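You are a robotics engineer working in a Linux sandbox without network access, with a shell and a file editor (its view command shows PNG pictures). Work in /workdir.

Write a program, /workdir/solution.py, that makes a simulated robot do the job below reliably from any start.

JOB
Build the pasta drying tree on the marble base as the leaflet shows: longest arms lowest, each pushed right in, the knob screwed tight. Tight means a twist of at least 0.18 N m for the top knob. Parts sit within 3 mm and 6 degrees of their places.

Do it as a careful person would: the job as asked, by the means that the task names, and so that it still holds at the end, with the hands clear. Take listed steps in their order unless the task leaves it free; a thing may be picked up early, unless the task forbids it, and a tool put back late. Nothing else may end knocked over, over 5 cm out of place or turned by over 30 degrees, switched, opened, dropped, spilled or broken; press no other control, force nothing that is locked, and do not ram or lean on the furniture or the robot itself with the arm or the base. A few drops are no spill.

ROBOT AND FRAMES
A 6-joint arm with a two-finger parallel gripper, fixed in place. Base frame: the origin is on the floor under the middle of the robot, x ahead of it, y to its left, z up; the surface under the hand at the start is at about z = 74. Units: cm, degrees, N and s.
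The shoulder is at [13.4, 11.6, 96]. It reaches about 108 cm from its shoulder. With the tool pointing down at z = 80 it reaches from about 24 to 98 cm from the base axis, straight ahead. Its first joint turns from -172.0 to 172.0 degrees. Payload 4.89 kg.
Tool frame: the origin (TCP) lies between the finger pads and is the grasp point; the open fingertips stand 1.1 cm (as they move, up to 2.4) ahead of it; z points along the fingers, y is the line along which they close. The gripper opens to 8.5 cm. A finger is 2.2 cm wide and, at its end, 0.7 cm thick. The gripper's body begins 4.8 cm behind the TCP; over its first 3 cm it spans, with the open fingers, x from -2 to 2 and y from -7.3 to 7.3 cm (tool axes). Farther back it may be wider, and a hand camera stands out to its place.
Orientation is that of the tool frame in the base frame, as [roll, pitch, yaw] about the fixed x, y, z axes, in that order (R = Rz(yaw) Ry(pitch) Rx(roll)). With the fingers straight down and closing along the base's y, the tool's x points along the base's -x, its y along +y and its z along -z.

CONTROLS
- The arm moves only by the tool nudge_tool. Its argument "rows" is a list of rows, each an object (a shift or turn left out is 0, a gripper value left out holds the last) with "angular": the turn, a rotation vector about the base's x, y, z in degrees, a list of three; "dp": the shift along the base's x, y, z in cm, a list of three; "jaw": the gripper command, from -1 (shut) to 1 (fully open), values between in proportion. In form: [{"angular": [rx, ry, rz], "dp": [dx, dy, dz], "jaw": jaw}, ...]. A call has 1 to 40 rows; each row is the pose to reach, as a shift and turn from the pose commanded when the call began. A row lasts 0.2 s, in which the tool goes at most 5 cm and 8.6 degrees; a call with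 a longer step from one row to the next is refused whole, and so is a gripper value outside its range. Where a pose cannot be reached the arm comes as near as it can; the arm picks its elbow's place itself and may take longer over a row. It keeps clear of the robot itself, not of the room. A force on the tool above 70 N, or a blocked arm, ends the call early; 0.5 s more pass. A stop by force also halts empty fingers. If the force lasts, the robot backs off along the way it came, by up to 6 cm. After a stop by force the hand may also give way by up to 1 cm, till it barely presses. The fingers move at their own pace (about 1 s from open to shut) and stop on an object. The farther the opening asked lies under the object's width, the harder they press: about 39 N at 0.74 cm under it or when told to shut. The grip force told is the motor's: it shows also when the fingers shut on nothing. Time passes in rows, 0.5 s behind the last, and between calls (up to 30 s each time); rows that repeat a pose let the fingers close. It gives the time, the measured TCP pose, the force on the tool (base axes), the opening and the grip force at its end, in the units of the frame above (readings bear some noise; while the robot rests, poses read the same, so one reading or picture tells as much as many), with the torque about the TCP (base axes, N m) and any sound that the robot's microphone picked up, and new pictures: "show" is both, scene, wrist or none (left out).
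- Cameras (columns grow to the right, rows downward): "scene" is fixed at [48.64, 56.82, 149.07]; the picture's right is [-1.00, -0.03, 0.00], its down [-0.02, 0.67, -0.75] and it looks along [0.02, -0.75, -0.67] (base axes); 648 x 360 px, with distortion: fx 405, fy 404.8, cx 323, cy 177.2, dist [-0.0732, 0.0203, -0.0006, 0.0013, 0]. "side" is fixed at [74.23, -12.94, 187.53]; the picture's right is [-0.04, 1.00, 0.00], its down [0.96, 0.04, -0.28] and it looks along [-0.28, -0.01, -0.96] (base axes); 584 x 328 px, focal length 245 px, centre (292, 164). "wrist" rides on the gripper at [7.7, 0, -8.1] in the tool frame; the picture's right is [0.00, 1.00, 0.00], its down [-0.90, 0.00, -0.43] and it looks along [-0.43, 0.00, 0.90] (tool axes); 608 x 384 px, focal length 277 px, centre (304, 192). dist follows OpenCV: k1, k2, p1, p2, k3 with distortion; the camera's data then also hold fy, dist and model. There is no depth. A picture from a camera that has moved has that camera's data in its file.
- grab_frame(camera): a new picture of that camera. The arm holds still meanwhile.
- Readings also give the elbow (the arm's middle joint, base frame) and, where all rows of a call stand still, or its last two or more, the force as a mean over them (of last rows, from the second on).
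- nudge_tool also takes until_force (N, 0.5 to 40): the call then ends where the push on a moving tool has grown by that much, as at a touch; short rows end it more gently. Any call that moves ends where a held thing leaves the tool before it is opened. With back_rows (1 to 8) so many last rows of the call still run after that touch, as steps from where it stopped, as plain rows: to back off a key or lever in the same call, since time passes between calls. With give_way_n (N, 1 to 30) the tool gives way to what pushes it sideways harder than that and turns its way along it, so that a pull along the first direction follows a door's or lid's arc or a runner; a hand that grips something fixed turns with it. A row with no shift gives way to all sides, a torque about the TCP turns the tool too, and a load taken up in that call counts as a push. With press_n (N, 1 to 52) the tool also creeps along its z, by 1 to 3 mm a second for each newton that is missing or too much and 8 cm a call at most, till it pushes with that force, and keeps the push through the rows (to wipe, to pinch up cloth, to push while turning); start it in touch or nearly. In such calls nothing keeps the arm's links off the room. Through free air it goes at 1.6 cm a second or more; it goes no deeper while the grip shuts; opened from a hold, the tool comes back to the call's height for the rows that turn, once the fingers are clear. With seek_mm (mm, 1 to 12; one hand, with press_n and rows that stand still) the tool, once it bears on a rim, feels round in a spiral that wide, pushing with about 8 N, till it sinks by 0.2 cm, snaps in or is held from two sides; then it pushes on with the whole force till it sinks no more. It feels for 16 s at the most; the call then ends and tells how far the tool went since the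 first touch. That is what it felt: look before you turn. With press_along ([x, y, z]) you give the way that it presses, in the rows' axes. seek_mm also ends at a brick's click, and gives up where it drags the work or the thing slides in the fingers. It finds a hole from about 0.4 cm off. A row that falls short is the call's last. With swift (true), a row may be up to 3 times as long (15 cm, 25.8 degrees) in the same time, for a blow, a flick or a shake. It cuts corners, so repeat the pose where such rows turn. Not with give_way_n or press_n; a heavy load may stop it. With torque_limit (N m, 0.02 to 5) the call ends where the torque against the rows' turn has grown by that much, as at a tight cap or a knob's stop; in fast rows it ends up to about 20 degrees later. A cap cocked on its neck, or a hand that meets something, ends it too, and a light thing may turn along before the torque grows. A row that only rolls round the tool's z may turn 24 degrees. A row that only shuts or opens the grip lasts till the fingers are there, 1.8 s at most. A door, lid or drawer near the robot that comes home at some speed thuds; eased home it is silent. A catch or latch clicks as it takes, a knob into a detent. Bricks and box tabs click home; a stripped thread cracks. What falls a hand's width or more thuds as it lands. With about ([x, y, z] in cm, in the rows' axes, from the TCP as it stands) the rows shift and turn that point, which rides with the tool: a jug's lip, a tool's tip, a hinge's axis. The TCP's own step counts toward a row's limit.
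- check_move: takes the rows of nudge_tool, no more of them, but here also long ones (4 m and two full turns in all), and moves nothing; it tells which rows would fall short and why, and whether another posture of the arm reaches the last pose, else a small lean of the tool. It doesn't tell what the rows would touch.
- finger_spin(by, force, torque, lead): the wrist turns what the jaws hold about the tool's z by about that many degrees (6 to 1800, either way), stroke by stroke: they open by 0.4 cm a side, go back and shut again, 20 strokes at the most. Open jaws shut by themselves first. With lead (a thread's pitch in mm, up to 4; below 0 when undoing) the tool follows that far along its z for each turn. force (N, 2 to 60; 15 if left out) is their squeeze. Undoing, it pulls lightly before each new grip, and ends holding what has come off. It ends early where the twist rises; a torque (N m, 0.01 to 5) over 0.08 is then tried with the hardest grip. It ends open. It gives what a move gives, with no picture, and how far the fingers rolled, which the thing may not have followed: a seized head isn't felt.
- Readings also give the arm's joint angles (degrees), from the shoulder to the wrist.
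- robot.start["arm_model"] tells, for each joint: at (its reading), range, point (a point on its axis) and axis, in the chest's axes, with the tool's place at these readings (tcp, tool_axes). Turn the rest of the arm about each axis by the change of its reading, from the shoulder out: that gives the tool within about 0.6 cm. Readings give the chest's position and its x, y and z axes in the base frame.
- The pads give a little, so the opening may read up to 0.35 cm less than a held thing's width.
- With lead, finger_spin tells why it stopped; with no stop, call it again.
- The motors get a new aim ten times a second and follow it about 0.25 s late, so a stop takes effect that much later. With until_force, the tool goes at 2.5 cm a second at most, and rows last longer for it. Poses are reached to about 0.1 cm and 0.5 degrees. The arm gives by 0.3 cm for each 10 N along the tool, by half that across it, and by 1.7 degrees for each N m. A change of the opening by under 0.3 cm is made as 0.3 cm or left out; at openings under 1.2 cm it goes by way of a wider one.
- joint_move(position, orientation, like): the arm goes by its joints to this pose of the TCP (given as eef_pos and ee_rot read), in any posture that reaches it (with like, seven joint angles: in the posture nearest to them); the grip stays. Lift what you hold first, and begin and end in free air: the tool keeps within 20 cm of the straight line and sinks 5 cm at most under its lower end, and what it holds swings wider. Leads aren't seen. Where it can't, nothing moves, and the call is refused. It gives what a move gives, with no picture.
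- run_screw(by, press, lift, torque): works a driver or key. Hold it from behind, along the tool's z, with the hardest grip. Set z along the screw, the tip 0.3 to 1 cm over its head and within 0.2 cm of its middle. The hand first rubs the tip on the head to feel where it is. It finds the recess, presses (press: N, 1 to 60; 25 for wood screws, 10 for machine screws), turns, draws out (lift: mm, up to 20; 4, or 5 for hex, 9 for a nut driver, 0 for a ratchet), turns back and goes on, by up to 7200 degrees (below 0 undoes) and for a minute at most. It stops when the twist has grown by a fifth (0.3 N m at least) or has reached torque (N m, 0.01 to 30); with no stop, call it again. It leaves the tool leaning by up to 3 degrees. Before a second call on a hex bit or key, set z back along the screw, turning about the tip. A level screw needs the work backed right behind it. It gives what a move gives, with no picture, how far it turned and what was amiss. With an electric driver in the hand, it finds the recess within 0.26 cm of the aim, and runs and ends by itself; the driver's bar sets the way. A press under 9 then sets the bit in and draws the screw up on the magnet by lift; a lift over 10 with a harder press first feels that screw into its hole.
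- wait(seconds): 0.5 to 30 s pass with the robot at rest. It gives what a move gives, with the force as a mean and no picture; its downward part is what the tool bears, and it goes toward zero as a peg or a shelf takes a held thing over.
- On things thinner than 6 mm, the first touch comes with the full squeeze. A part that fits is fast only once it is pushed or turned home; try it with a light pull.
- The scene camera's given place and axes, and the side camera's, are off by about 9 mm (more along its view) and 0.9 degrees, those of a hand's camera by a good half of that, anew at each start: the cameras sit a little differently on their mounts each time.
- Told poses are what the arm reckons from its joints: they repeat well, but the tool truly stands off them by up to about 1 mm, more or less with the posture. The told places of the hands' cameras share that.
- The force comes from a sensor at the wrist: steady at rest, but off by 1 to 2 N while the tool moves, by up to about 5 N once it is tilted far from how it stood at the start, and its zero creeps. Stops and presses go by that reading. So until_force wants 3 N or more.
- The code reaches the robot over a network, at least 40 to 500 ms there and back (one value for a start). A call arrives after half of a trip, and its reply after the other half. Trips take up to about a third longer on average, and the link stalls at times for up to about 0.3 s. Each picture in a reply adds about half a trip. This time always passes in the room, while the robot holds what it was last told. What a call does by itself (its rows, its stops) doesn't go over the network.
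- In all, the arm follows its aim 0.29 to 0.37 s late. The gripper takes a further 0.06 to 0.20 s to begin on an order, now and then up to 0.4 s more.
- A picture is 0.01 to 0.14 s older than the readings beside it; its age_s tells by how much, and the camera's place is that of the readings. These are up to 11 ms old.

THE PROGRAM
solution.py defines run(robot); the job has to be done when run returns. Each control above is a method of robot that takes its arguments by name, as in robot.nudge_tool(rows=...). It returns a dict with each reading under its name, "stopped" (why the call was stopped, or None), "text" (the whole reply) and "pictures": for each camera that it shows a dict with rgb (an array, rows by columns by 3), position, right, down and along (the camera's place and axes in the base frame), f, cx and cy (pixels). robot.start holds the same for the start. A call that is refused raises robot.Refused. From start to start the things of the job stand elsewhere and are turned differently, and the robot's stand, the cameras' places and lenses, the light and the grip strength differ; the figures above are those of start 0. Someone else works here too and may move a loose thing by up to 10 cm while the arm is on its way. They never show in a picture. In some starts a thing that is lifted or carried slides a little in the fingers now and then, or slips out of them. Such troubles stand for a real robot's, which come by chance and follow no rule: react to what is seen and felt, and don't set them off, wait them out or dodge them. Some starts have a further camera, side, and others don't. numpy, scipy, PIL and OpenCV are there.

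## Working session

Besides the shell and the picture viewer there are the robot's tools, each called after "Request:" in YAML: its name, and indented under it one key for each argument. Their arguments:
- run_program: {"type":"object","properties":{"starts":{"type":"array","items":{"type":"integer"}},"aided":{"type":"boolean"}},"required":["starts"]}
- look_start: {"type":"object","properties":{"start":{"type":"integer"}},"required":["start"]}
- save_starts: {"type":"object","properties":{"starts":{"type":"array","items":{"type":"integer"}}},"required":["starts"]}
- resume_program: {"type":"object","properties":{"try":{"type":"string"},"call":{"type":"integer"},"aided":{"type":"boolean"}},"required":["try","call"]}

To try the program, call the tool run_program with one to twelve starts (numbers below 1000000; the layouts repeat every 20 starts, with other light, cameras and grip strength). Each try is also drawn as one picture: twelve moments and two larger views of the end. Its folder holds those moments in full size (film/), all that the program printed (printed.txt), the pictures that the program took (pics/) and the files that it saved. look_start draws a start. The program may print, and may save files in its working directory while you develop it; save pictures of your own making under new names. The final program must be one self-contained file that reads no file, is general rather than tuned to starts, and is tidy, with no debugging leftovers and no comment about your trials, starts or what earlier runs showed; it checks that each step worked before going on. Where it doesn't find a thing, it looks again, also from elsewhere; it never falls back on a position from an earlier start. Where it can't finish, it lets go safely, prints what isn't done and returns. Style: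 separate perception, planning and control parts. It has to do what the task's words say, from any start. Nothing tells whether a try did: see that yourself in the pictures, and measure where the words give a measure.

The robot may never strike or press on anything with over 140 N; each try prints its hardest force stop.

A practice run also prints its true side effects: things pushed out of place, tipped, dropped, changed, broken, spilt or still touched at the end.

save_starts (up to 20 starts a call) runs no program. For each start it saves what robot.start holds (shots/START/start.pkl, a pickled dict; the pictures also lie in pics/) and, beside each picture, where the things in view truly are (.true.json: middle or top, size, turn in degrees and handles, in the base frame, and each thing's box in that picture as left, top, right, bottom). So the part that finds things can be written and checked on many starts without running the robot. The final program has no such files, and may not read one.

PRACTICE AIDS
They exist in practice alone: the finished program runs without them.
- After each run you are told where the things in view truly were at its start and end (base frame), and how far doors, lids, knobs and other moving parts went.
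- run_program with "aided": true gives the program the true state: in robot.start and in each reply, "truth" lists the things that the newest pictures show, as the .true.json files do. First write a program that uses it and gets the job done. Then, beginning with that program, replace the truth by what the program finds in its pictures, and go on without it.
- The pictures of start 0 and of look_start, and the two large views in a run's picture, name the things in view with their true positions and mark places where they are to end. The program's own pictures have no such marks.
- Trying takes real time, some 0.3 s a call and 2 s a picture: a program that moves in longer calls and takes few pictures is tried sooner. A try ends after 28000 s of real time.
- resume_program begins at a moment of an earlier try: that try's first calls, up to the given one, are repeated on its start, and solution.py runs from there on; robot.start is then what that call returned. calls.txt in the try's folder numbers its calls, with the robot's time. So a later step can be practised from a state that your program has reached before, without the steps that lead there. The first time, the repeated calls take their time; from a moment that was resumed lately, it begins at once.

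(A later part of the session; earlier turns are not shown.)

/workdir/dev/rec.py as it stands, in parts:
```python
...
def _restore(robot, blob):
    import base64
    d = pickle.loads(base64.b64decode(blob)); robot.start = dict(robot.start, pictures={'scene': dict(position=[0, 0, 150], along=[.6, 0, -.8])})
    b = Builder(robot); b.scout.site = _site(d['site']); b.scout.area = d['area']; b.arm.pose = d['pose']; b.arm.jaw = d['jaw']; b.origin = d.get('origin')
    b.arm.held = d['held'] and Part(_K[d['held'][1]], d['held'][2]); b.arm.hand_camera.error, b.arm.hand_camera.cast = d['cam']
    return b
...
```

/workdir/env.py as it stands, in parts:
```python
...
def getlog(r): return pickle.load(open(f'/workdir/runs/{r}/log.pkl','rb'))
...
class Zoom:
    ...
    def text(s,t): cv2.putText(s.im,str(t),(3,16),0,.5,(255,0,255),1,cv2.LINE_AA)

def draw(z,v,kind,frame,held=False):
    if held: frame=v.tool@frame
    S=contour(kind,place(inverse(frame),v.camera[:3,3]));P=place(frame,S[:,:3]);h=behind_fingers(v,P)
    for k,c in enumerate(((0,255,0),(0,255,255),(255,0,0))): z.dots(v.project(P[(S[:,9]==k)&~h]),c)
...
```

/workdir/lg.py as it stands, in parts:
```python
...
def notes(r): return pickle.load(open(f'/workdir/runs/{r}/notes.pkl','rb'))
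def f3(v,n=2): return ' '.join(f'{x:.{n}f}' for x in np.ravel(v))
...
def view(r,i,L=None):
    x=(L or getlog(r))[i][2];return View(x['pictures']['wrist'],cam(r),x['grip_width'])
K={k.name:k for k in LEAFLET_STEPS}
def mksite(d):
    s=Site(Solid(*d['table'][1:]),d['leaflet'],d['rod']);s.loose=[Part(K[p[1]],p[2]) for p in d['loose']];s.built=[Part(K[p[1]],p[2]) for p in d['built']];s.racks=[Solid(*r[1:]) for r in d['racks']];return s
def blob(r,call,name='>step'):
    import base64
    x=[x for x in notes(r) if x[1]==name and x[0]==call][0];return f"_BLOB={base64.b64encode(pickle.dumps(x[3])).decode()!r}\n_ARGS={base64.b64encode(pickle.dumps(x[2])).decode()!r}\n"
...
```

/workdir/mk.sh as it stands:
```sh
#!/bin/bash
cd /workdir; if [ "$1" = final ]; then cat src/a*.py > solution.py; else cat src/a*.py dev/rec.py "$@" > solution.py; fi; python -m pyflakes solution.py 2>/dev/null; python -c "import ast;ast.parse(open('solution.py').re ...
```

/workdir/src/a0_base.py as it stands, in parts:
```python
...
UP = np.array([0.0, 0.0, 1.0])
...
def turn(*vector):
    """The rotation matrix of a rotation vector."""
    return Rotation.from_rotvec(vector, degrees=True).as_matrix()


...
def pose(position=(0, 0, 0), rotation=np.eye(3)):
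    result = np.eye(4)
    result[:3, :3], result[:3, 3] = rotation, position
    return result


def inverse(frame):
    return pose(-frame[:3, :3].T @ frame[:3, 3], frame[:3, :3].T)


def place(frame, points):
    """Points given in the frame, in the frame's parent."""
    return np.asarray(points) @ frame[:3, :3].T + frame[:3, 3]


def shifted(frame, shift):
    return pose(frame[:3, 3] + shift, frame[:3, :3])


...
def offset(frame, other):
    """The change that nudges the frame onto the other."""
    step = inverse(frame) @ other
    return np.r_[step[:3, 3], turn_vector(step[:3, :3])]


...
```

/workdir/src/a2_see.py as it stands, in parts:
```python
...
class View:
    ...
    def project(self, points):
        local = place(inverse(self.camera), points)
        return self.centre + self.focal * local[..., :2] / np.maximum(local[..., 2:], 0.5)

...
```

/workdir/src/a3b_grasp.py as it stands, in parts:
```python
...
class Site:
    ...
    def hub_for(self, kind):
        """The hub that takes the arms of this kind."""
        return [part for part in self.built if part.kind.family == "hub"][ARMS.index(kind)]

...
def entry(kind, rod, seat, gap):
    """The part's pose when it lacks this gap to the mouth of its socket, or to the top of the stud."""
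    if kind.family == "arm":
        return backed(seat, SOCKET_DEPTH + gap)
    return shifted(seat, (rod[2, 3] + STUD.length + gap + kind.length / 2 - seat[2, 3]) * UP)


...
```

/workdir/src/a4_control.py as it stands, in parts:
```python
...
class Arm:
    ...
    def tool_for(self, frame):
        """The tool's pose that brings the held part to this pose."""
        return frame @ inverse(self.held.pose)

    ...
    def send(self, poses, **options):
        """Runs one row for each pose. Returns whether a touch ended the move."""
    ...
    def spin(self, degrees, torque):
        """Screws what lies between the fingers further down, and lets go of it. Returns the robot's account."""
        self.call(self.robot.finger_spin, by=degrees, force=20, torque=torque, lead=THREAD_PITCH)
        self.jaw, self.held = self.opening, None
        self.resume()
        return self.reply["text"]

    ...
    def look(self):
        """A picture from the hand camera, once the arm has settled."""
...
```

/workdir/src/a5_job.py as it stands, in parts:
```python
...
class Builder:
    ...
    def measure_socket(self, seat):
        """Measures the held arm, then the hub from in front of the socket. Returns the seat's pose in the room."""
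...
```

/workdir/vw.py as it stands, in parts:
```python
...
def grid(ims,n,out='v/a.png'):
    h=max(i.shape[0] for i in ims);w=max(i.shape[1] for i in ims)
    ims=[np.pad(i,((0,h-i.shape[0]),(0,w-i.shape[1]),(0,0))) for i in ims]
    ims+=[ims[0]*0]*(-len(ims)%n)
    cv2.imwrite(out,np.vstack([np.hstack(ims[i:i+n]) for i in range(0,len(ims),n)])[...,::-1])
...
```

```bash
cd /workdir; cat > lc.py <<'E'
from lg import *
def compact(r,only=None):
    L=getlog(r);N=notes(r);line='';out=[]
    def flush():
        nonlocal line
        if line: out.append(line)
        line=''
    ev=sorted([(c,1,i,(name,args,res)) for i,(c,name,args,res) in enumerate(N)]+[(i,0,0,x) for i,x in enumerate(L) if i])
    for c,t,_,e in ev:
        if t==0:
            n,k,x=e
            if 'refused' in x: line+=' REFUSED'
            elif n=='finger_spin': line+=f" spin[{x['text'][:200]}]"
            elif k.get('seek_mm'): line+=' SEEK'
            elif x['stopped'] and 'changed by as much' not in x['stopped']: line+=f" STOP{c}[{x['stopped'][:60]}]"
            elif k.get('until_force')==3: line+=f" P{x['stopped'].split()[3][:-1] if x['stopped'] else '-'}/{len(k['rows'])}"
            continue
        name,args,res=e
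        if name in('>step','>explore','>inspect','>put_down'): flush();line=f"{c} {L[c][2].get('time_s',0):.0f}s {name[1:]} {args[0] if name=='>step' else ''}"
        elif name[0]=='!': line+=f' !!{args}'
        elif name=='fit_held':
            o=offset(args[0][1],res[1]);line+=f" H({f3(o[:3])},{o[4]:.1f}|{np.nanmin(res[2][:2]):.2f})"
        elif name=='fit' and 'marble' not in args[0][0]:
            o=offset(args[0][1],res[1]);line+=f" F({f3(o[:3])},{o[5]:.1f}|{f3(res[2][1:])})"
        elif name=='fit_in_socket':
            o=offset(res[0],res[1][1]);line+=f" S({o[2]:.2f}|{f3(res[1][2][:2])})"
        elif name=='find_parts': line+=f' {len(res)}/{len(args[0][1])}'
    flush()
    return out
if __name__=='__main__':
    for r in sys.argv[1:]:
        print('==',r)
        for l in compact(r): print(l)
E
python lc.py 019_start101 | sed -n 9,100p; python lc.py 019_start100 | sed -n 9,22p
```

```text
131 366s step short sleeve H(0.10 0.01 -0.08,0.1|0.72) F(-0.03 0.02 -0.05,-0.0|0.47 0.86)
149 414s step dark hub H(0.00 -0.01 -0.05,-0.1|0.89) F(0.02 0.05 -0.09,0.0|0.95 nan)
167 462s step medium arm H(-0.05 0.02 -0.01,-0.3|0.81) F(-0.01 0.04 -0.17,0.6|0.86 0.98) P29/30 S(-0.01|0.90 1.00)
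182 499s step medium arm H(0.03 0.01 0.00,0.0|0.94) F(-0.01 0.00 -0.11,0.4|0.88 0.94) P30/31 S(-0.45|0.82 0.80) P4/10 S(-0.61|0.80 0.80) P4/12 S(-0.68|0.84 0.80) P4/12 S(-0.80|0.83 0.90) P4/13 !!the medium arm does not go right in
228 594s explore  9/9
245 632s step medium arm H(0.02 0.01 0.04,-0.0|1.00) F(0.04 0.05 -0.02,0.0|0.54 nan) P29/31 S(-0.09|0.99 1.00)
261 689s step medium arm H(-0.09 0.00 -0.01,-0.5|0.89) F(0.05 0.03 -0.08,0.3|0.95 0.96) P28/31 S(0.03|0.87 1.00)
277 727s step short sleeve !!the short sleeve is not where it was
280 740s explore  7/7
298 785s step short sleeve H(0.04 -0.02 -0.16,-0.1|0.77) F(-0.03 0.02 -0.04,-0.0|0.76 0.93)
316 858s step pale hub H(0.01 -0.01 -0.19,-0.1|0.82) F(0.00 0.03 -0.06,0.0|0.72 nan)
334 900s step short arm H(-0.06 0.02 -0.01,-0.2|0.91) F(0.03 -0.01 -0.09,-0.1|0.81 0.98) P29/30 S(0.04|0.75 0.73)
349 937s step short arm H(0.01 0.03 0.01,0.1|0.77) F(0.02 0.10 -0.13,0.7|0.83 0.95) P10/31 H(0.25 -0.00 0.05,0.9|0.80) F(0.04 0.08 -0.11,1.0|0.82 0.96) P7/30 H(-0.17 -0.00 -0.02,-0.5|0.77) F(0.03 0.08 -0.10,1.1|0.83 1.00) P27/30 S(0.05|0.60 0.73)
379 1005s step short arm H(0.03 0.00 0.00,0.0|1.00) F(-0.03 0.10 -0.15,0.7|0.68 0.95) P9/30 H(0.06 -0.00 0.01,0.2|1.00) F(-0.01 0.05 -0.15,0.7|0.62 0.98) P7/30 H(-0.03 -0.00 -0.01,-0.1|1.00) F(-0.01 0.07 -0.13,0.5|0.65 0.94) P31/31 S(0.05|0.91 1.00)
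408 1064s step short arm H(0.11 0.00 0.03,0.3|1.00) F(-0.07 -0.01 -0.13,-0.0|0.83 0.94) P8/30 H(0.07 -0.00 0.02,0.2|1.00) F(-0.01 0.00 -0.11,0.7|0.84 0.94) P8/31 H(-0.02 -0.00 -0.00,-0.1|0.98) F(-0.03 -0.02 -0.11,0.9|0.83 0.96) P28/30 S(0.02|0.96 1.00)
437 1131s step knob H(0.05 0.01 0.11,-0.1|0.67) spin[time_s: 1232.7
eef_pos: [65.09, -32.09, 104.59]
ee_rot: [-179.9, 0.0, -15.4]
force: [0.7, -0.4, 1.4]
mean force: [0.56, -0.22, 1.34]
torque: [0.04, 0.08, -0.01]
grip_width: 4.9
grasp_force: 0.1
joint ] spin[time_s: 1302.9
eef_pos: [65.17, -32.12, 104.44]
ee_rot: [-180.0, 0.2, -15.1]
force: [0.1, 0.1, 0.8]
mean force: [-0.07, -0.02, 0.95]
torque: [-0.03, 0.01, -0.01]
grip_width: 4.93
grasp_force: 0.0
join] spin[time_s: 1343.8
eef_pos: [65.11, -32.14, 104.43]
ee_rot: [-179.9, 0.2, 115.8]
force: [0.0, -0.1, 2.0]
mean force: [0.06, -0.25, 2.23]
torque: [0.0, -0.01, 0.0]
grip_width: 4.93
grasp_force: 0.0
joint a]
226 538s step short sleeve H(0.15 0.01 -0.05,0.5|0.84) F(-0.02 0.03 0.00,-0.0|0.45 0.71)
244 584s step dark hub H(-0.01 0.01 -0.31,0.3|0.68) F(-0.02 0.02 -0.03,0.0|0.64 nan)
262 626s step medium arm H(0.08 0.01 0.01,0.4|0.86) F(-0.01 0.00 0.00,0.8|0.77 1.00) P7/30 H(-0.04 -0.01 -0.00,-0.1|0.87) F(0.08 -0.07 -0.04,0.3|0.74 1.00) P7/30 H(-0.10 -0.00 -0.01,-0.5|0.85) F(0.05 -0.02 0.01,0.2|0.76 1.00) P8/31 H(0.03 0.00 0.00,0.2|0.89) F(0.05 -0.05 -0.00,0.3|0.77 1.00) P9/31 H(-0.01 -0.01 -0.00,-0.1|0.83) F(0.03 -0.03 0.03,0.2|0.73 1.00) P27/31 S(-0.19|0.93 1.00) P5/7 S(-0.05|0.91 1.00)
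313 716s step medium arm H(0.04 -0.02 0.01,0.2|0.74) F(0.03 -0.04 -0.03,0.7|0.91 1.00) P9/31 H(0.03 -0.00 0.01,0.2|0.74) F(-0.04 -0.00 -0.03,0.5|0.91 1.00) P7/30 H(-0.06 0.00 -0.00,-0.3|0.73) F(-0.02 0.01 -0.03,0.4|0.91 1.00) P28/30 S(-0.03|0.78 1.00)
342 773s step medium arm H(-0.03 -0.02 -0.00,-0.3|0.86) F(-0.01 0.02 0.03,0.0|0.88 0.98) P29/30 S(-0.08|0.88 1.00)
357 810s step medium arm H(0.02 -0.01 -0.02,0.0|1.00) F(0.00 -0.01 -0.00,0.0|0.50 nan) P9/30 H(-0.04 -0.00 0.05,-0.1|0.99) F(0.03 -0.09 -0.01,0.0|0.39 nan) !!the dark hub is not where it was
375 844s put_down  H(-0.00 0.00 0.01,-0.0|0.79)
382 863s explore  6/8 6/8
416 946s step medium arm H(0.01 -0.00 -0.02,-0.0|1.00) F(0.28 -0.21 -0.04,-0.0|0.39 nan) !!the dark hub is not where it was
427 998s put_down  H(-0.00 0.00 -0.01,-0.1|0.75)
434 1016s explore  6/8 6/8
468 1098s step medium arm H(-0.00 -0.00 -0.01,0.0|1.00) F(-0.11 -0.02 0.01,0.0|0.61 nan) P10/30 H(-0.09 -0.00 0.10,-0.2|1.00) F(0.20 -0.16 -0.03,-0.0|0.31 nan) !!the dark hub is not where it was
486 1158s put_down  H(0.00 0.00 0.02,0.0|0.78)
493 1176s explore  6/8 6/8
```

```bash
cd /workdir; cat tr.py; python - <<'E'
from lg import *
L=getlog('019_start101')
for i in (352,354,356,358):
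    x=L[i][2]
    if 'truth' in x:
        print(i, type(x['truth']))
        t=x['truth']
        for e in (t if isinstance(t,list) else t.values()): print(e)
        break
for i,(n,k,x) in enumerate(L):
    if n=='finger_spin': print(i,x['text'][x['text'].find('chest axes'):][80:], x['stopped'], x['eef_pos'],x['ee_rot'])
E
```

```text
import json,glob,numpy as np
def truth(s):
    out={}
    for f in glob.glob(f'shots/{s}/pics/*.true.json'):
        for t in json.load(open(f))['things']:
            out[(t['name'],tuple(t['centre']))]=t
    return list(out.values())
if __name__=='__main__':
  for s in range(20):
    T=truth(s)
    print('--',s,len(T))
    print('; '.join(f"{t['name']} {t['centre'][0]:.0f},{t['centre'][1]:.0f} y{t['yaw']:.0f}" for t in sorted(T,key=lambda t:t['name']) if 'arm' not in t['name']))
    if s<4: print('; '.join(f"{t['name']} {t['centre']} y{t['yaw']:.0f}" for t in sorted(T,key=lambda t:t['centre'][0]) if 'arm' in t['name']))
  print({(t['name'],tuple(t['size']),tuple(t['foot_top_z'])) for s in range(20) for t in truth(s)})
352 <class 'list'>
{'name': 'marble base', 'centre': [65.1, -32.1, 88.0], 'size': [17.0, 17.0, 28.1], 'yaw': 149.0, 'tilt': 0, 'foot_top_z': [74.0, 102.1]}
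{'name': 'long sleeve', 'centre': [65.1, -32.1, 81.4], 'size': [3.0, 3.0, 10.0], 'yaw': 136.0, 'tilt': 0, 'foot_top_z': [76.4, 86.4]}
{'name': 'pale hub', 'centre': [65.0, -32.1, 87.6], 'size': [5.6, 5.6, 2.4], 'yaw': 104.0, 'tilt': 0, 'foot_top_z': [86.4, 88.8]}
{'name': 'long arm', 'centre': [62.7, -23.6, 87.3], 'size': [16.0, 1.0, 1.0], 'yaw': -74.0, 'tilt': 12, 'foot_top_z': [86.3, 88.2]}
{'name': 'long arm', 'centre': [73.6, -29.8, 87.3], 'size': [16.0, 1.0, 1.0], 'yaw': 15.0, 'tilt': 12, 'foot_top_z': [86.3, 88.2]}
{'name': 'long arm', 'centre': [56.5, -34.2, 87.3], 'size': [16.0, 1.0, 1.0], 'yaw': 13.0, 'tilt': 11, 'foot_top_z': [86.3, 88.2]}
{'name': 'long arm', 'centre': [67.0, -40.7, 87.3], 'size': [16.0, 1.0, 1.0], 'yaw': 103.0, 'tilt': 12, 'foot_top_z': [86.3, 88.2]}
{'name': 'short sleeve', 'centre': [65.1, -32.1, 96.6], 'size': [3.0, 3.0, 3.6], 'yaw': -163.0, 'tilt': 0, 'foot_top_z': [94.8, 98.4]}
{'name': 'dark hub', 'centre': [65.1, -32.1, 93.6], 'size': [5.6, 5.6, 2.4], 'yaw': -31.0, 'tilt': 0, 'foot_top_z': [92.4, 94.8]}
{'name': 'medium arm', 'centre': [71.4, -35.8, 93.3], 'size': [13.0, 1.0, 1.0], 'yaw': -31.0, 'tilt': 12, 'foot_top_z': [92.5, 94.2]}
{'name': 'medium arm', 'centre': [58.8, -28.4, 93.4], 'size': [13.0, 1.0, 1.0], 'yaw': -31.0, 'tilt': 6, 'foot_top_z': [92.6, 94.1]}
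{'name': 'medium arm', 'centre': [61.4, -38.4, 93.3], 'size': [13.0, 1.0, 1.0], 'yaw': -120.0, 'tilt': 12, 'foot_top_z': [92.5, 94.2]}
{'name': 'medium arm', 'centre': [68.8, -25.8, 93.3], 'size': [13.0, 1.0, 1.0], 'yaw': 59.0, 'tilt': 12, 'foot_top_z': [92.4, 94.2]}
{'name': 'short sleeve', 'centre': [65.0, -32.1, 90.6], 'size': [3.0, 3.0, 3.6], 'yaw': 57.0, 'tilt': 0, 'foot_top_z': [88.8, 92.4]}
{'name': 'pale hub', 'centre': [65.1, -32.1, 99.6], 'size': [5.6, 5.6, 2.4], 'yaw': -166.0, 'tilt': 0, 'foot_top_z': [98.4, 100.8]}
{'name': 'short arm', 'centre': [63.7, -26.5, 99.4], 'size': [10.0, 1.0, 1.0], 'yaw': -76.0, 'tilt': 11, 'foot_top_z': [98.7, 100.2]}
452 1010.0
strokes: 7 None [65.09, -32.09, 104.59] [-179.9, 0.0, -15.4]
454 900.0
strokes: 6 None [65.17, -32.12, 104.44] [-180.0, 0.2, -15.1]
456 277.0
strokes: 4
stopped: the twist at the wrist rose to the torque asked for the twist at the wrist rose to the torque asked for [65.11, -32.14, 104.43] [-179.9, 0.2, 115.8]
```

```bash
cd /workdir; cat > t.py <<'E'
from lg import *
def show_entry(r,calls,k=4,w=130,h=110):
    L=getlog(r);N=notes(r);ims=[]
    for c in calls:
        f=[x for x in N if x[0]>=c and x[1]=='fit' and 'hub' in x[2][0][0]][0]
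        hl=[x for x in N if x[0]<=f[0] and x[1]=='fit_held'][-1]
        v=view(r,f[0],L);hub=f[3][1];held=hl[3][1];ka=K[hl[2][0][0]];kh=K[f[2][0][0]]
        tip=place(v.tool@held,[0,0,ka.length/2]);p=v.project(tip)
        for d in (0,1):
            z=Zoom(v,p+(0,-20),w,h,k,1.3)
            if d: draw(z,v,kh,hub);draw(z,v,ka,held,True)
            z.text(f[0]);ims.append(z.im)
    grid(ims,4)
if __name__=='__main__': show_entry(sys.argv[1],list(map(int,sys.argv[2:])))
E
python t.py 019_start101 349 379 408 245
```

```text
(no output)
```

View /workdir/v/a.png

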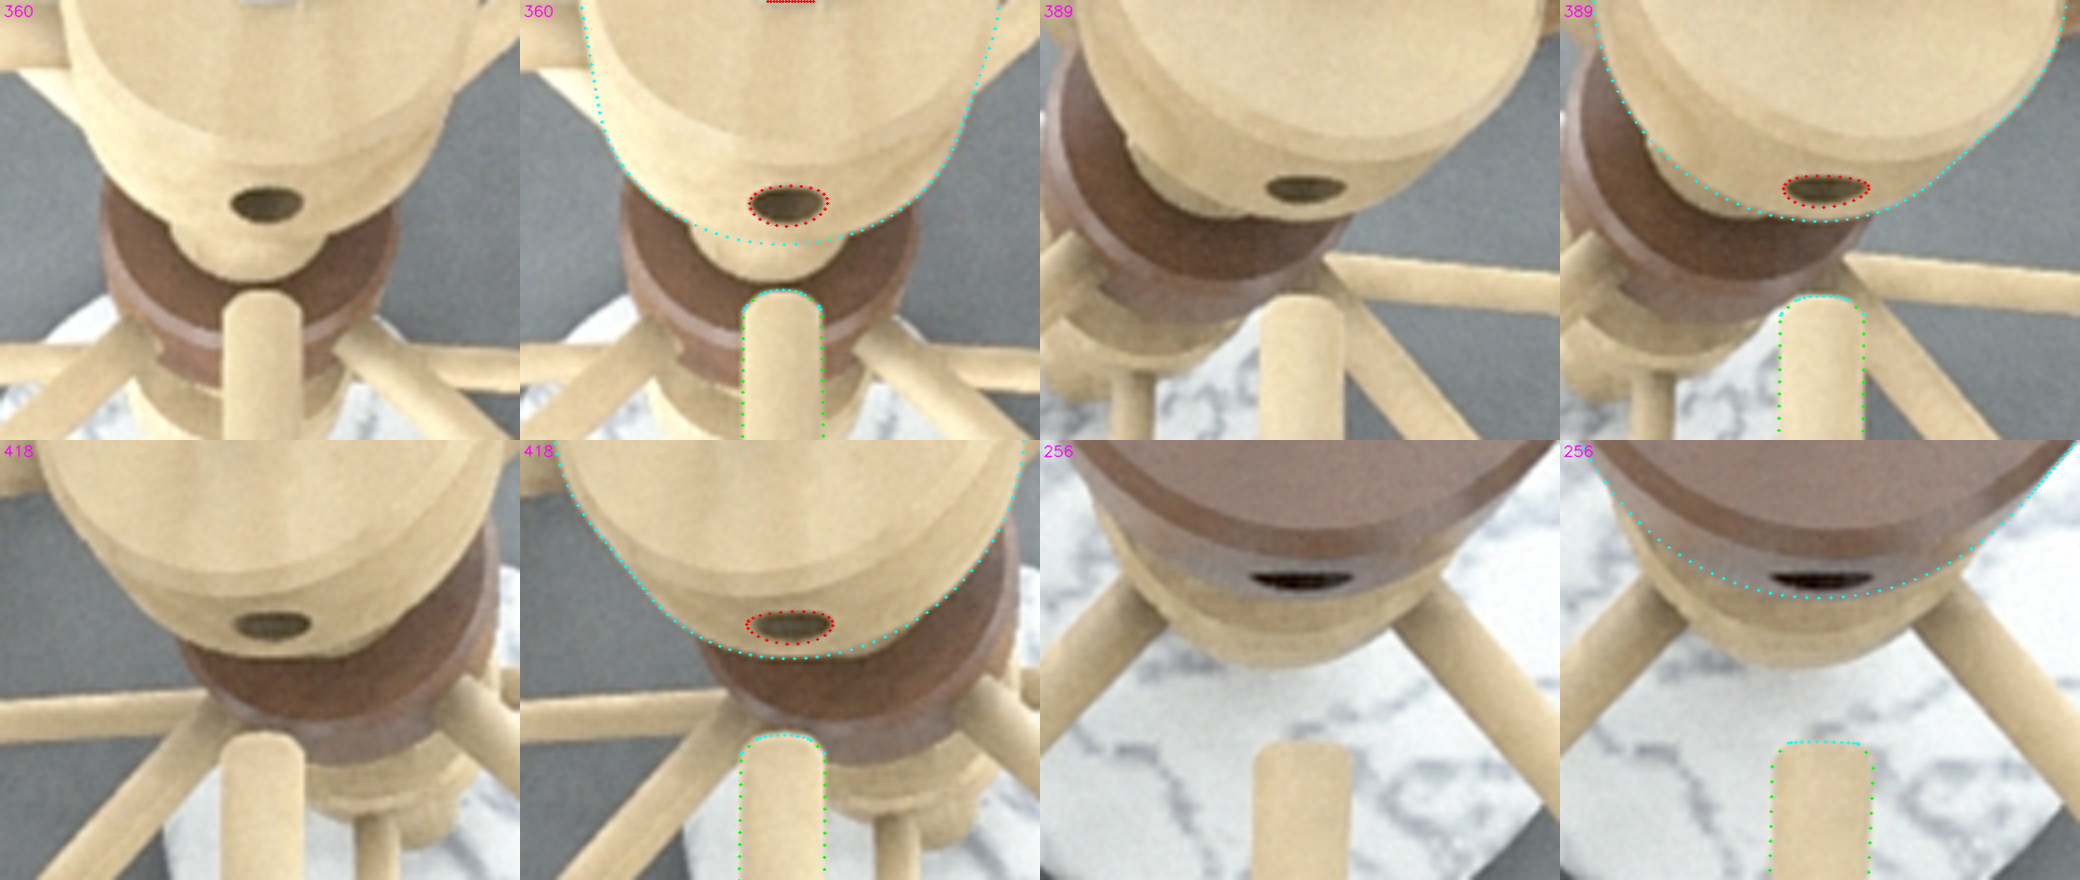

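```bash
cd /workdir; cat > t.py <<'E'
from lg import *
def attempts(r):
    L=getlog(r);N=notes(r);out=[]
    P=[x for x in N if x[1]=='>push_in']
    for c,_,args,st in P:
        site=mksite(st['site']);seat=args[0];kind=K[st['held'][1]];held0=st['held'][2]
        end=min([x[0] for x in N if x[0]>c and x[1] in('>push_home','>explore','>put_down','>step')]+[len(L)])
        for i in range(c,end):
            n,k,x=L[i]
            if k.get('until_force')==3:
                hl=[y for y in N if y[0]<i and y[1]=='fit_held'][-1];f=[y for y in N if y[0]<i and y[1]=='fit'][-1]
                e=L[i-1][2];T=pose(e['eef_pos'],Rotation.from_euler('xyz',e['ee_rot'],degrees=True).as_matrix())
                vw=view(r,f[0],L)
                # commanded pose at start of push = view tool + following move
                w=L[i-1][1]['rows'][-1];T=pose(vw.tool[:3,3]+w['dp'],turn(*w['angular'])@vw.tool[:3,:3])
                tipk=place(T@held0,[0,0,kind.length/2]);tipv=place(T@hl[3][1],[0,0,kind.length/2])
                hub=site.hub_for(kind);nom=site.rod@seat;vis=f[3][1]@inverse(hub.pose)@seat
                mouth=lambda s:place(s,[0,0,kind.length/2-2])
                side=np.cross(UP,nom[:3,2])
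                row=int(x['stopped'].split()[3][:-1]) if x['stopped'] else 99
                E=np.array(x['eef_pos']);depth=(E-T[:3,3])@nom[:3,2]-0.5
                out.append((r[-3:],i,kind.name[:1],round(np.degrees(np.arccos(-T[2,2]))),'OK ' if row>15 else 'no ',tipk[2]-mouth(nom)[2],tipv[2]-mouth(nom)[2],tipv[2]-mouth(vis)[2],(tipv-mouth(vis))@side,(tipv-mouth(nom))@side,depth,x['grip_width']))
    return out
for s in sys.argv[1:]:
    for a in attempts('019_start'+s): print(*a[:5],'kin %+.2f held %+.2f vis %+.2f | side %+.2f nom %+.2f | depth %.2f w %.2f'%a[5:])
E
python t.py 101 103 107 | cut -c1-100; python t.py 100 | head -16
```

```text
101 82 l 45 OK  kin +0.00 held -0.06 vis +0.03 | side +0.03 nom +0.07 | depth 2.01 w 1.01
101 98 l 45 OK  kin -0.07 held -0.05 vis +0.01 | side +0.01 nom +0.08 | depth 2.06 w 1.01
101 113 l 36 OK  kin -0.11 held -0.13 vis -0.05 | side +0.02 nom +0.02 | depth 2.02 w 1.01
101 128 l 36 OK  kin -0.03 held -0.06 vis +0.04 | side -0.03 nom -0.12 | depth 1.96 w 1.01
101 179 m 45 OK  kin -0.10 held -0.19 vis -0.02 | side +0.01 nom -0.06 | depth 2.00 w 0.97
101 194 m 33 OK  kin -0.12 held -0.09 vis +0.02 | side +0.01 nom +0.01 | depth 2.06 w 1.01
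101 258 m 11 OK  kin -0.06 held -0.04 vis -0.02 | side -0.01 nom +0.05 | depth 2.02 w 0.97
101 274 m 47 OK  kin +0.04 held -0.10 vis -0.02 | side -0.02 nom -0.10 | depth 2.04 w 0.97
101 346 s 45 OK  kin -0.00 held -0.08 vis +0.01 | side +0.01 nom -0.01 | depth 2.13 w 1.01
101 362 s 45 no  kin -0.15 held -0.14 vis -0.01 | side -0.03 nom -0.17 | depth 0.19 w 1.01
101 369 s 44 no  kin -0.47 held -0.13 vis -0.02 | side -0.01 nom -0.14 | depth -0.11 w 1.01
101 376 s 45 OK  kin -0.07 held +0.06 vis +0.16 | side +0.02 nom -0.11 | depth 2.01 w 1.01
101 391 s 36 no  kin -0.19 held -0.16 vis -0.01 | side +0.01 nom -0.06 | depth 0.08 w 1.01
101 398 s 36 no  kin -0.26 held -0.16 vis -0.01 | side -0.02 nom -0.07 | depth 0.01 w 1.01
101 405 s 36 OK  kin -0.03 held +0.04 vis +0.17 | side -0.03 nom -0.07 | depth 2.08 w 1.01
101 420 s 36 no  kin -0.25 held -0.12 vis +0.01 | side +0.02 nom +0.02 | depth 0.07 w 1.01
101 427 s 35 no  kin -0.30 held -0.09 vis +0.02 | side +0.01 nom -0.02 | depth -0.03 w 1.01
101 434 s 36 OK  kin -0.09 held +0.09 vis +0.20 | side -0.02 nom -0.09 | depth 2.07 w 1.01
103 84 l 45 OK  kin -0.14 held -0.07 vis +0.03 | side +0.00 nom -0.01 | depth 2.00 w 0.99
103 99 l 45 OK  kin +0.07 held +0.02 vis +0.01 | side +0.05 nom +0.06 | depth 2.05 w 0.99
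103 114 l 36 no  kin +0.08 held +0.03 vis -0.02 | side -0.05 nom -0.15 | depth 0.01 w 0.99
103 121 l 36 OK  kin +0.06 held -0.00 vis -0.00 | side +0.01 nom -0.11 | depth 2.03 w 0.99
103 136 l 37 OK  kin -0.04 held -0.05 vis -0.02 | side +0.02 nom -0.04 | depth 2.08 w 0.95
103 189 m 33 no  kin -0.10 held -0.03 vis +0.01 | side -0.03 nom -0.07 | depth 0.34 w 0.99
103 196 m 29 no  kin -0.87 held -0.10 vis -0.01 | side -0.01 nom -0.05 | depth -0.31 w 0.99
103 203 m 31 OK  kin +0.01 held +0.16 vis +0.18 | side +0.03 nom +0.01 | depth 1.91 w 0.99
103 219 m 33 OK  kin +0.05 held -0.02 vis -0.04 | side +0.01 nom -0.01 | depth 2.07 w 0.95
103 235 m 45 no  kin -0.02 held -0.02 vis +0.04 | side -0.03 nom -0.14 | depth 0.02 w 0.99
103 242 m 45 OK  kin -0.04 held -0.02 vis -0.02 | side +0.03 nom -0.05 | depth 2.00 w 0.99
103 257 m 19 no  kin +0.00 held -0.02 vis +0.02 | side -0.01 nom -0.12 | depth 0.15 w 0.95
103 299 m 18 OK  kin -0.03 held -0.01 vis +0.01 | side +0.01 nom -0.07 | depth 2.04 w 0.95
103 367 s 45 OK  kin -0.08 held -0.08 vis +0.02 | side -0.02 nom -0.04 | depth 1.98 w 0.95
103 382 s 33 OK  kin -0.03 held -0.09 vis +0.01 | side +0.05 nom -0.07 | depth 2.12 w 0.99
103 397 s 36 no  kin -0.16 held -0.08 vis +0.00 | side +0.04 nom +0.09 | depth 0.17 w 0.99
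103 404 s 35 no  kin -0.43 held -0.07 vis +0.01 | side -0.02 nom +0.01 | depth -0.10 w 0.99
103 411 s 36 OK  kin -0.15 held +0.09 vis +0.17 | side -0.00 nom +0.04 | depth 1.95 w 0.99
103 427 s 36 no  kin -0.11 held -0.09 vis -0.02 | side +0.02 nom -0.03 | depth 0.19 w 0.95
103 434 s 35 no  kin -0.34 held -0.05 vis +0.01 | side -0.04 nom -0.07 | depth 0.07 w 0.95
103 441 s 35 no  kin -0.17 held +0.15 vis +0.18 | side -0.01 nom -0.04 | depth 0.01 w 0.95
103 448 s 35 no  kin -0.50 held -0.18 vis -0.14 | side -0.03 nom -0.08 | depth -0.01 w 0.95
103 455 s 35 no  kin -0.39 held -0.09 vis -0.01 | side +0.16 nom +0.12 | depth 0.03 w 0.95
103 462 s 35 no  kin -0.33 held -0.03 vis +0.01 | side -0.17 nom -0.21 | depth 0.09 w 0.95
103 469 s 35 no  kin -0.08 held +0.24 vis +0.35 | side -0.01 nom -0.04 | depth 0.22 w 0.95
103 476 s 31 no  kin -1.28 held -0.39 vis -0.31 | side -0.00 nom -0.10 | depth 0.13 w 0.95
103 515 s 36 no  kin -0.11 held -0.09 vis -0.04 | side +0.01 nom -0.03 | depth 0.06 w 0.95
103 522 s 36 no  kin -0.06 held -0.03 vis +0.03 | side -0.02 nom -0.06 | depth -0.02 w 0.95
103 529 s 37 OK  kin +0.07 held +0.11 vis +0.16 | side -0.01 nom -0.07 | depth 2.03 w 0.95
107 124 l 33 no  kin -0.18 held -0.04 vis -0.05 | side -0.04 nom -0.16 | depth -0.06 w 1.00
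107 131 l 33 OK  kin +0.01 held +0.05 vis +0.01 | side +0.02 nom -0.11 | depth 2.02 w 1.00
107 146 l 34 OK  kin +0.10 held -0.03 vis -0.00 | side +0.05 nom +0.01 | depth 2.06 w 1.00
107 161 l 33 OK  kin +0.08 held +0.07 vis -0.04 | side -0.00 nom -0.11 | depth 2.07 w 1.00
107 176 l 33 OK  kin +0.00 held +0.01 vis +0.01 | side -0.01 nom +0.10 | depth 2.04 w 1.00
107 237 m 33 no  kin -0.13 held -0.06 vis -0.03 | side -0.03 nom -0.02 | depth -0.05 w 1.00
107 244 m 33 no  kin +0.05 held +0.04 vis -0.01 | side +0.04 nom +0.06 | depth -0.03 w 1.00
107 251 m 34 no  kin +0.23 held +0.15 vis +0.17 | side +0.00 nom -0.01 | depth 0.72 w 1.00
107 258 m 34 no  kin -0.09 held -0.79 vis -0.77 | side +0.01 nom +0.02 | depth -0.63 w 1.00
107 265 m 33 no  kin -0.01 held +0.01 vis +0.05 | side +0.18 nom +0.16 | depth -0.12 w 1.00
107 272 m 34 no  kin +0.19 held +0.02 vis +0.01 | side -0.17 nom -0.16 | depth 0.19 w 1.00
107 279 m 33 no  kin +0.22 held +0.35 vis +0.34 | side -0.02 nom -0.11 | depth 0.58 w 1.00
107 286 m 33 no  kin -0.51 held -0.36 vis -0.31 | side -0.01 nom -0.07 | depth -0.56 w 1.00
107 324 m 33 no  kin +0.07 held +0.06 vis +0.02 | side -0.04 nom -0.08 | depth -0.08 w 1.00
107 331 m 34 no  kin +0.11 held -0.03 vis -0.02 | side -0.02 nom -0.03 | depth 0.01 w 1.00
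107 338 m 34 OK  kin +0.36 held +0.19 vis +0.15 | side +0.01 nom -0.02 | depth 0.82 w 1.00
107 377 m 45 OK  kin -0.06 held -0.02 vis +0.01 | side +0.01 nom -0.04 | depth 2.03 w 1.00
107 392 m 33 no  kin +0.08 held -0.00 vis +0.00 | side +0.01 nom +0.00 | depth 0.20 w 1.00
107 399 m 32 no  kin -0.24 held -0.02 vis -0.02 | side -0.03 nom -0.03 | depth -0.14 w 1.00
107 406 m 33 OK  kin +0.18 held +0.13 vis +0.15 | side -0.00 nom -0.04 | depth 1.97 w 1.00
107 422 m 32 OK  kin -0.02 held -0.01 vis -0.01 | side +0.02 nom +0.00 | depth 2.05 w 1.00
107 489 s 32 no  kin -0.18 held -0.03 vis -0.01 | side -0.02 nom -0.03 | depth 0.17 w 1.00
107 496 s 32 no  kin -0.43 held -0.02 vis -0.01 | side +0.02 nom -0.02 | depth -0.13 w 1.00
107 503 s 32 no  kin -0.18 held +0.10 vis +0.14 | side +0.01 nom -0.01 | depth 0.05 w 1.00
107 510 s 32 no  kin -0.52 held -0.16 vis -0.17 | side -0.03 nom -0.07 | depth -0.05 w 1.00
107 517 s 33 no  kin -0.26 held +0.01 vis +0.03 | side +0.15 nom +0.11 | depth 0.01 w 1.00
107 524 s 33 no  kin -0.25 held +0.01 vis +0.02 | side -0.15 nom -0.20 | depth -0.01 w 1.00
107 531 s 32 OK  kin +0.07 held +0.31 vis +0.34 | side +0.01 nom -0.04 | depth 1.98 w 1.00
107 546 s 45 no  kin -0.12 held -0.09 vis -0.03 | side -0.02 nom -0.01 | depth 0.10 w 0.96
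107 553 s 45 no  kin -0.15 held -0.06 vis +0.02 | side +0.00 nom +0.02 | depth -0.09 w 0.96
107 560 s 45 OK  kin +0.08 held +0.08 vis +0.15 | side -0.01 nom +0.00 | depth 1.97 w 0.96
107 575 s 33 no  kin -0.04 held +0.01 vis +0.01 | side -0.01 nom -0.20 | depth 0.25 w 1.00
107 582 s 26 no  kin -0.70 held +0.01 vis +0.01 | side -0.00 nom -0.17 | depth -0.11 w 1.00
107 589 s 26 no  kin -0.43 held +0.18 vis +0.16 | side +0.01 nom -0.14 | depth 0.02 w 1.00
107 596 s 29 no  kin -0.41 held -0.20 vis -0.15 | side +0.01 nom -0.16 | depth -0.01 w 1.00
107 603 s 29 no  kin -0.23 held -0.02 vis +0.01 | side +0.20 nom +0.03 | depth 0.02 w 1.00
107 610 s 29 no  kin -0.26 held -0.04 vis +0.02 | side -0.19 nom -0.34 | depth -0.02 w 1.00
107 617 s 29 OK  kin +0.13 held +0.30 vis +0.35 | side -0.00 nom -0.17 | depth 1.76 w 1.00
107 640 s 22 no  kin -0.12 held -0.05 vis -0.02 | side -0.03 nom -0.09 | depth 0.10 w 1.00
107 647 s 22 no  kin -0.20 held +0.01 vis +0.00 | side -0.02 nom -0.09 | depth 0.02 w 1.00
107 654 s 22 OK  kin -0.06 held +0.17 vis +0.18 | side -0.00 nom -0.05 | depth 2.00 w 1.00
100 99 l 33 OK  kin +0.09 held +0.08 vis +0.03 | side +0.02 nom +0.03 | depth 2.11 w 0.99
100 115 l 36 no  kin -0.02 held +0.02 vis +0.01 | side +0.02 nom +0.11 | depth 0.18 w 0.99
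100 122 l 35 no  kin -0.26 held +0.03 vis +0.01 | side +0.01 nom +0.07 | depth -0.15 w 0.99
100 129 l 36 no  kin +0.07 held +0.15 vis +0.16 | side -0.01 nom +0.07 | depth 0.10 w 0.99
100 136 l 36 no  kin -0.40 held -0.13 vis -0.17 | side +0.02 nom +0.10 | depth -0.08 w 0.99
100 143 l 36 no  kin -0.11 held +0.02 vis -0.01 | side +0.20 nom +0.28 | depth -0.02 w 0.99
100 150 l 37 OK  kin -0.02 held +0.05 vis -0.01 | side -0.15 nom -0.08 | depth 2.01 w 0.99
100 165 l 36 no  kin +0.07 held +0.04 vis +0.02 | side -0.01 nom -0.10 | depth 0.01 w 0.99
100 172 l 36 OK  kin +0.09 held +0.02 vis +0.01 | side +0.01 nom -0.03 | depth 1.99 w 0.99
100 187 l 43 no  kin -0.13 held -0.05 vis -0.02 | side -0.03 nom -0.09 | depth -0.05 w 0.99
100 194 l 43 no  kin -0.06 held -0.02 vis +0.00 | side -0.00 nom -0.09 | depth 0.13 w 0.99
100 201 l 43 no  kin -0.03 held +0.13 vis +0.19 | side +0.01 nom -0.07 | depth 0.00 w 0.99
100 208 l 43 no  kin -0.41 held -0.25 vis -0.19 | side -0.01 nom -0.09 | depth -0.18 w 0.99
100 215 l 44 OK  kin +0.05 held -0.03 vis -0.00 | side +0.17 nom +0.10 | depth 1.11 w 0.99
100 274 m 44 no  kin -0.14 held -0.01 vis -0.02 | side +0.01 nom -0.03 | depth -0.02 w 0.99
100 281 m 45 no  kin -0.11 held -0.03 vis +0.00 | side -0.02 nom -0.02 | depth -0.09 w 0.99
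```

```bash
cd /workdir; python - <<'E'
from lg import *
r='019_start100'
print([(x[0],x[1]) for x in notes(r) if x[1]=='>push_in'][:4])
L=getlog(r)
print(L[113][2]['text'][:1500]); print(L[113][2].keys())
F=np.array([x['force'] for n,k,x in L[1:] if k.get('show')]);print(len(F))
E
cat dev/x.py | cut -c1-200; sed -n 105,112p runs/019_start100/calls.txt | cut -c1-150
```

```text
[(93, '>push_in'), (108, '>push_in'), (159, '>push_in'), (181, '>push_in')]
time_s: 342.9
eef_pos: [44.17, -23.97, 89.25]
ee_rot: [-162.3, -31.7, -11.0]
force: [-0.3, -0.6, 0.5]
mean force: [-0.29, -0.77, 0.68]
torque: [0.04, 0.01, 0.07]
grip_width: 0.99
grasp_force: 29.8
joint angles: [-69.8, 0.0, 0.0, 139.1, 138.9, 54.1, 116.0]
elbow: [6.69, 0.3, 138.5]
joints allow a turn about the tool's z of: [60.0, -290.0]
chest position: [-0.0, -0.01, 96.01]
chest axes: [[1.0, 0.0, 0.0], [0.0, 1.0, 0.0], [0.0, 0.0, 1.0]]
dict_keys(['stopped', 'text', 'time_s', 'eef_pos', 'ee_rot', 'force', 'mean force', 'torque', 'grip_width', 'grasp_force', 'joint angles', 'elbow', "joints allow a turn about the tool's z of", 'chest position', 'chest axes', 'truth', 'pictures'])
249
_BLOB='gASV6RIAAAAAAAB9lCiMBHNpdGWUfZQojAV0YWJsZZSMBVNvbGlklIwWbnVtcHkuX2NvcmUubXVsdGlhcnJheZSMDF9yZWNvbnN0cnVjdJSTlIwFbnVtcHmUjAduZGFycmF5lJOUSwCFlEMBYpSHlFKUKEsBSwRLBIaUaAiMBWR0eXBllJOUjAJmOJSJiIeUU
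_ARGS='gASVEwAAAAAAAABdlIwMc2hvcnQgc2xlZXZllGEu'

def experiment(robot):
    b=_restore(robot,_BLOB)
    while b.to_do(): b.step(b.to_do()[0])
105 321.6 s nudge_tool
106 323.9 s nudge_tool
107 325.4 s nudge_tool
108 327.3 s nudge_tool
109 333.9 s nudge_tool
110 338.8 s nudge_tool
111 340.4 s nudge_tool
112 341.8 s nudge_tool
```

```bash
cd /workdir; python - <<'E'
from lg import *
open('dev/x.py','w').write(blob('019_start100',108,'>push_in')+'''
def experiment(robot):
    import base64
    b=_restore(robot,_BLOB);arm=b.arm;site=b.site;seat=pickle.loads(base64.b64decode(_ARGS))[0];kind=arm.held.kind
    aim0=b.measure_socket(seat);side=np.cross(UP,aim0[:3,2]);A=np.array([aim0[:3,2],UP,side]);out=[]
    def at(up,aside,depth,n=4):
        T=arm.tool_for(entry(kind,site.rod,shifted(aim0,up*UP+aside*side),-depth));arm.send([T]*n)
        r=arm.reply;return np.r_[A@r['mean force'],A@r['torque'],A@(np.array(r['eef_pos'])-T[:3,3])]
    for up,aside in (0,0),(.1,0),(-.1,0),(0,.1),(0,-.1),(.2,0),(-.2,0),(0,.2),(0,-.2),(.3,0),(0,0):
        at(up,aside,-.4);base=at(up,aside,-.25,6)
        for d in np.arange(-.1,.55,.05):
            w=at(up,aside,d)-base;out.append((up,aside,d,w))
            if np.linalg.norm(w[:3])>4: break
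        at(up,aside,-.4)
    arm.look()
    pickle.dump(out,open('out.pkl','wb'))
''')
E
./mk.sh dev/x.py
```

```text
(no output)
```

Request:
resume_program:
  try: "019_start100"
  call: 108
  aided: true

```text
start 100: the program ran to its end; ended at 574 s after 157 calls; force stops 0; side effects: wh pt long2 is still touched; picture: runs/020_start100/film.png
truly, at the start (base frame, cm): marble base middle [57.2, -23.8, 88.0], turned -136.0 degrees; long sleeve middle [15.4, -61.5, 79.0], turned -179.0 degrees; pale hub middle [75.7, -11.9, 75.2], turned 151.0 degrees; long arm middle [77.2, 9.7, 76.1], turned -60.0 degrees; long arm middle [28.3, -35.0, 76.1], turned -18.0 degrees; long arm middle [66.1, 3.3, 76.1], turned -60.0 degrees; long arm middle [26.3, -41.1, 76.1], turned -18.0 degrees; short sleeve middle [23.6, -58.0, 75.8], turned 81.0 degrees; dark hub middle [51.0, -9.3, 75.2], turned -33.0 degrees; medium arm middle [71.6, 6.5, 76.1], turned -60.0 degrees; medium arm middle [24.3, -47.1, 76.1], turned -18.0 degrees; medium arm middle [29.3, -32.0, 76.1], turned -18.0 degrees; medium arm middle [68.9, 4.9, 76.1], turned -60.0 degrees; short sleeve middle [62.0, -40.6, 75.8], turned 151.0 degrees; pale hub middle [94.3, -18.8, 75.2], turned -37.0 degrees; short arm middle [63.3, 1.7, 76.1], turned -60.0 degrees
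truly, at the end (base frame, cm): marble base middle [57.3, -23.8, 88.0], turned -136.0 degrees; long sleeve middle [57.2, -23.7, 81.4], turned -122.0 degrees; pale hub middle [57.3, -23.8, 87.6], turned -6.0 degrees; long arm middle [58.1, -15.0, 87.4], turned -96.0 degrees; long arm middle [28.3, -35.0, 76.1], turned -18.0 degrees; long arm middle [46.2, -23.2, 87.5], turned -2.0 degrees; long arm middle [26.3, -41.1, 76.1], turned -18.0 degrees; short sleeve middle [23.6, -58.0, 75.8], turned 81.0 degrees; dark hub middle [51.0, -9.3, 75.2], turned -33.0 degrees; medium arm middle [71.6, 6.5, 76.1], turned -60.0 degrees; medium arm middle [24.3, -47.1, 76.1], turned -18.0 degrees; medium arm middle [29.3, -32.0, 76.1], turned -18.0 degrees; medium arm middle [68.9, 4.9, 76.1], turned -60.0 degrees; short sleeve middle [62.0, -40.6, 75.8], turned 151.0 degrees; pale hub middle [94.3, -18.8, 75.2], turned -37.0 degrees; short arm middle [63.3, 1.7, 76.1], turned -60.0 degrees
```

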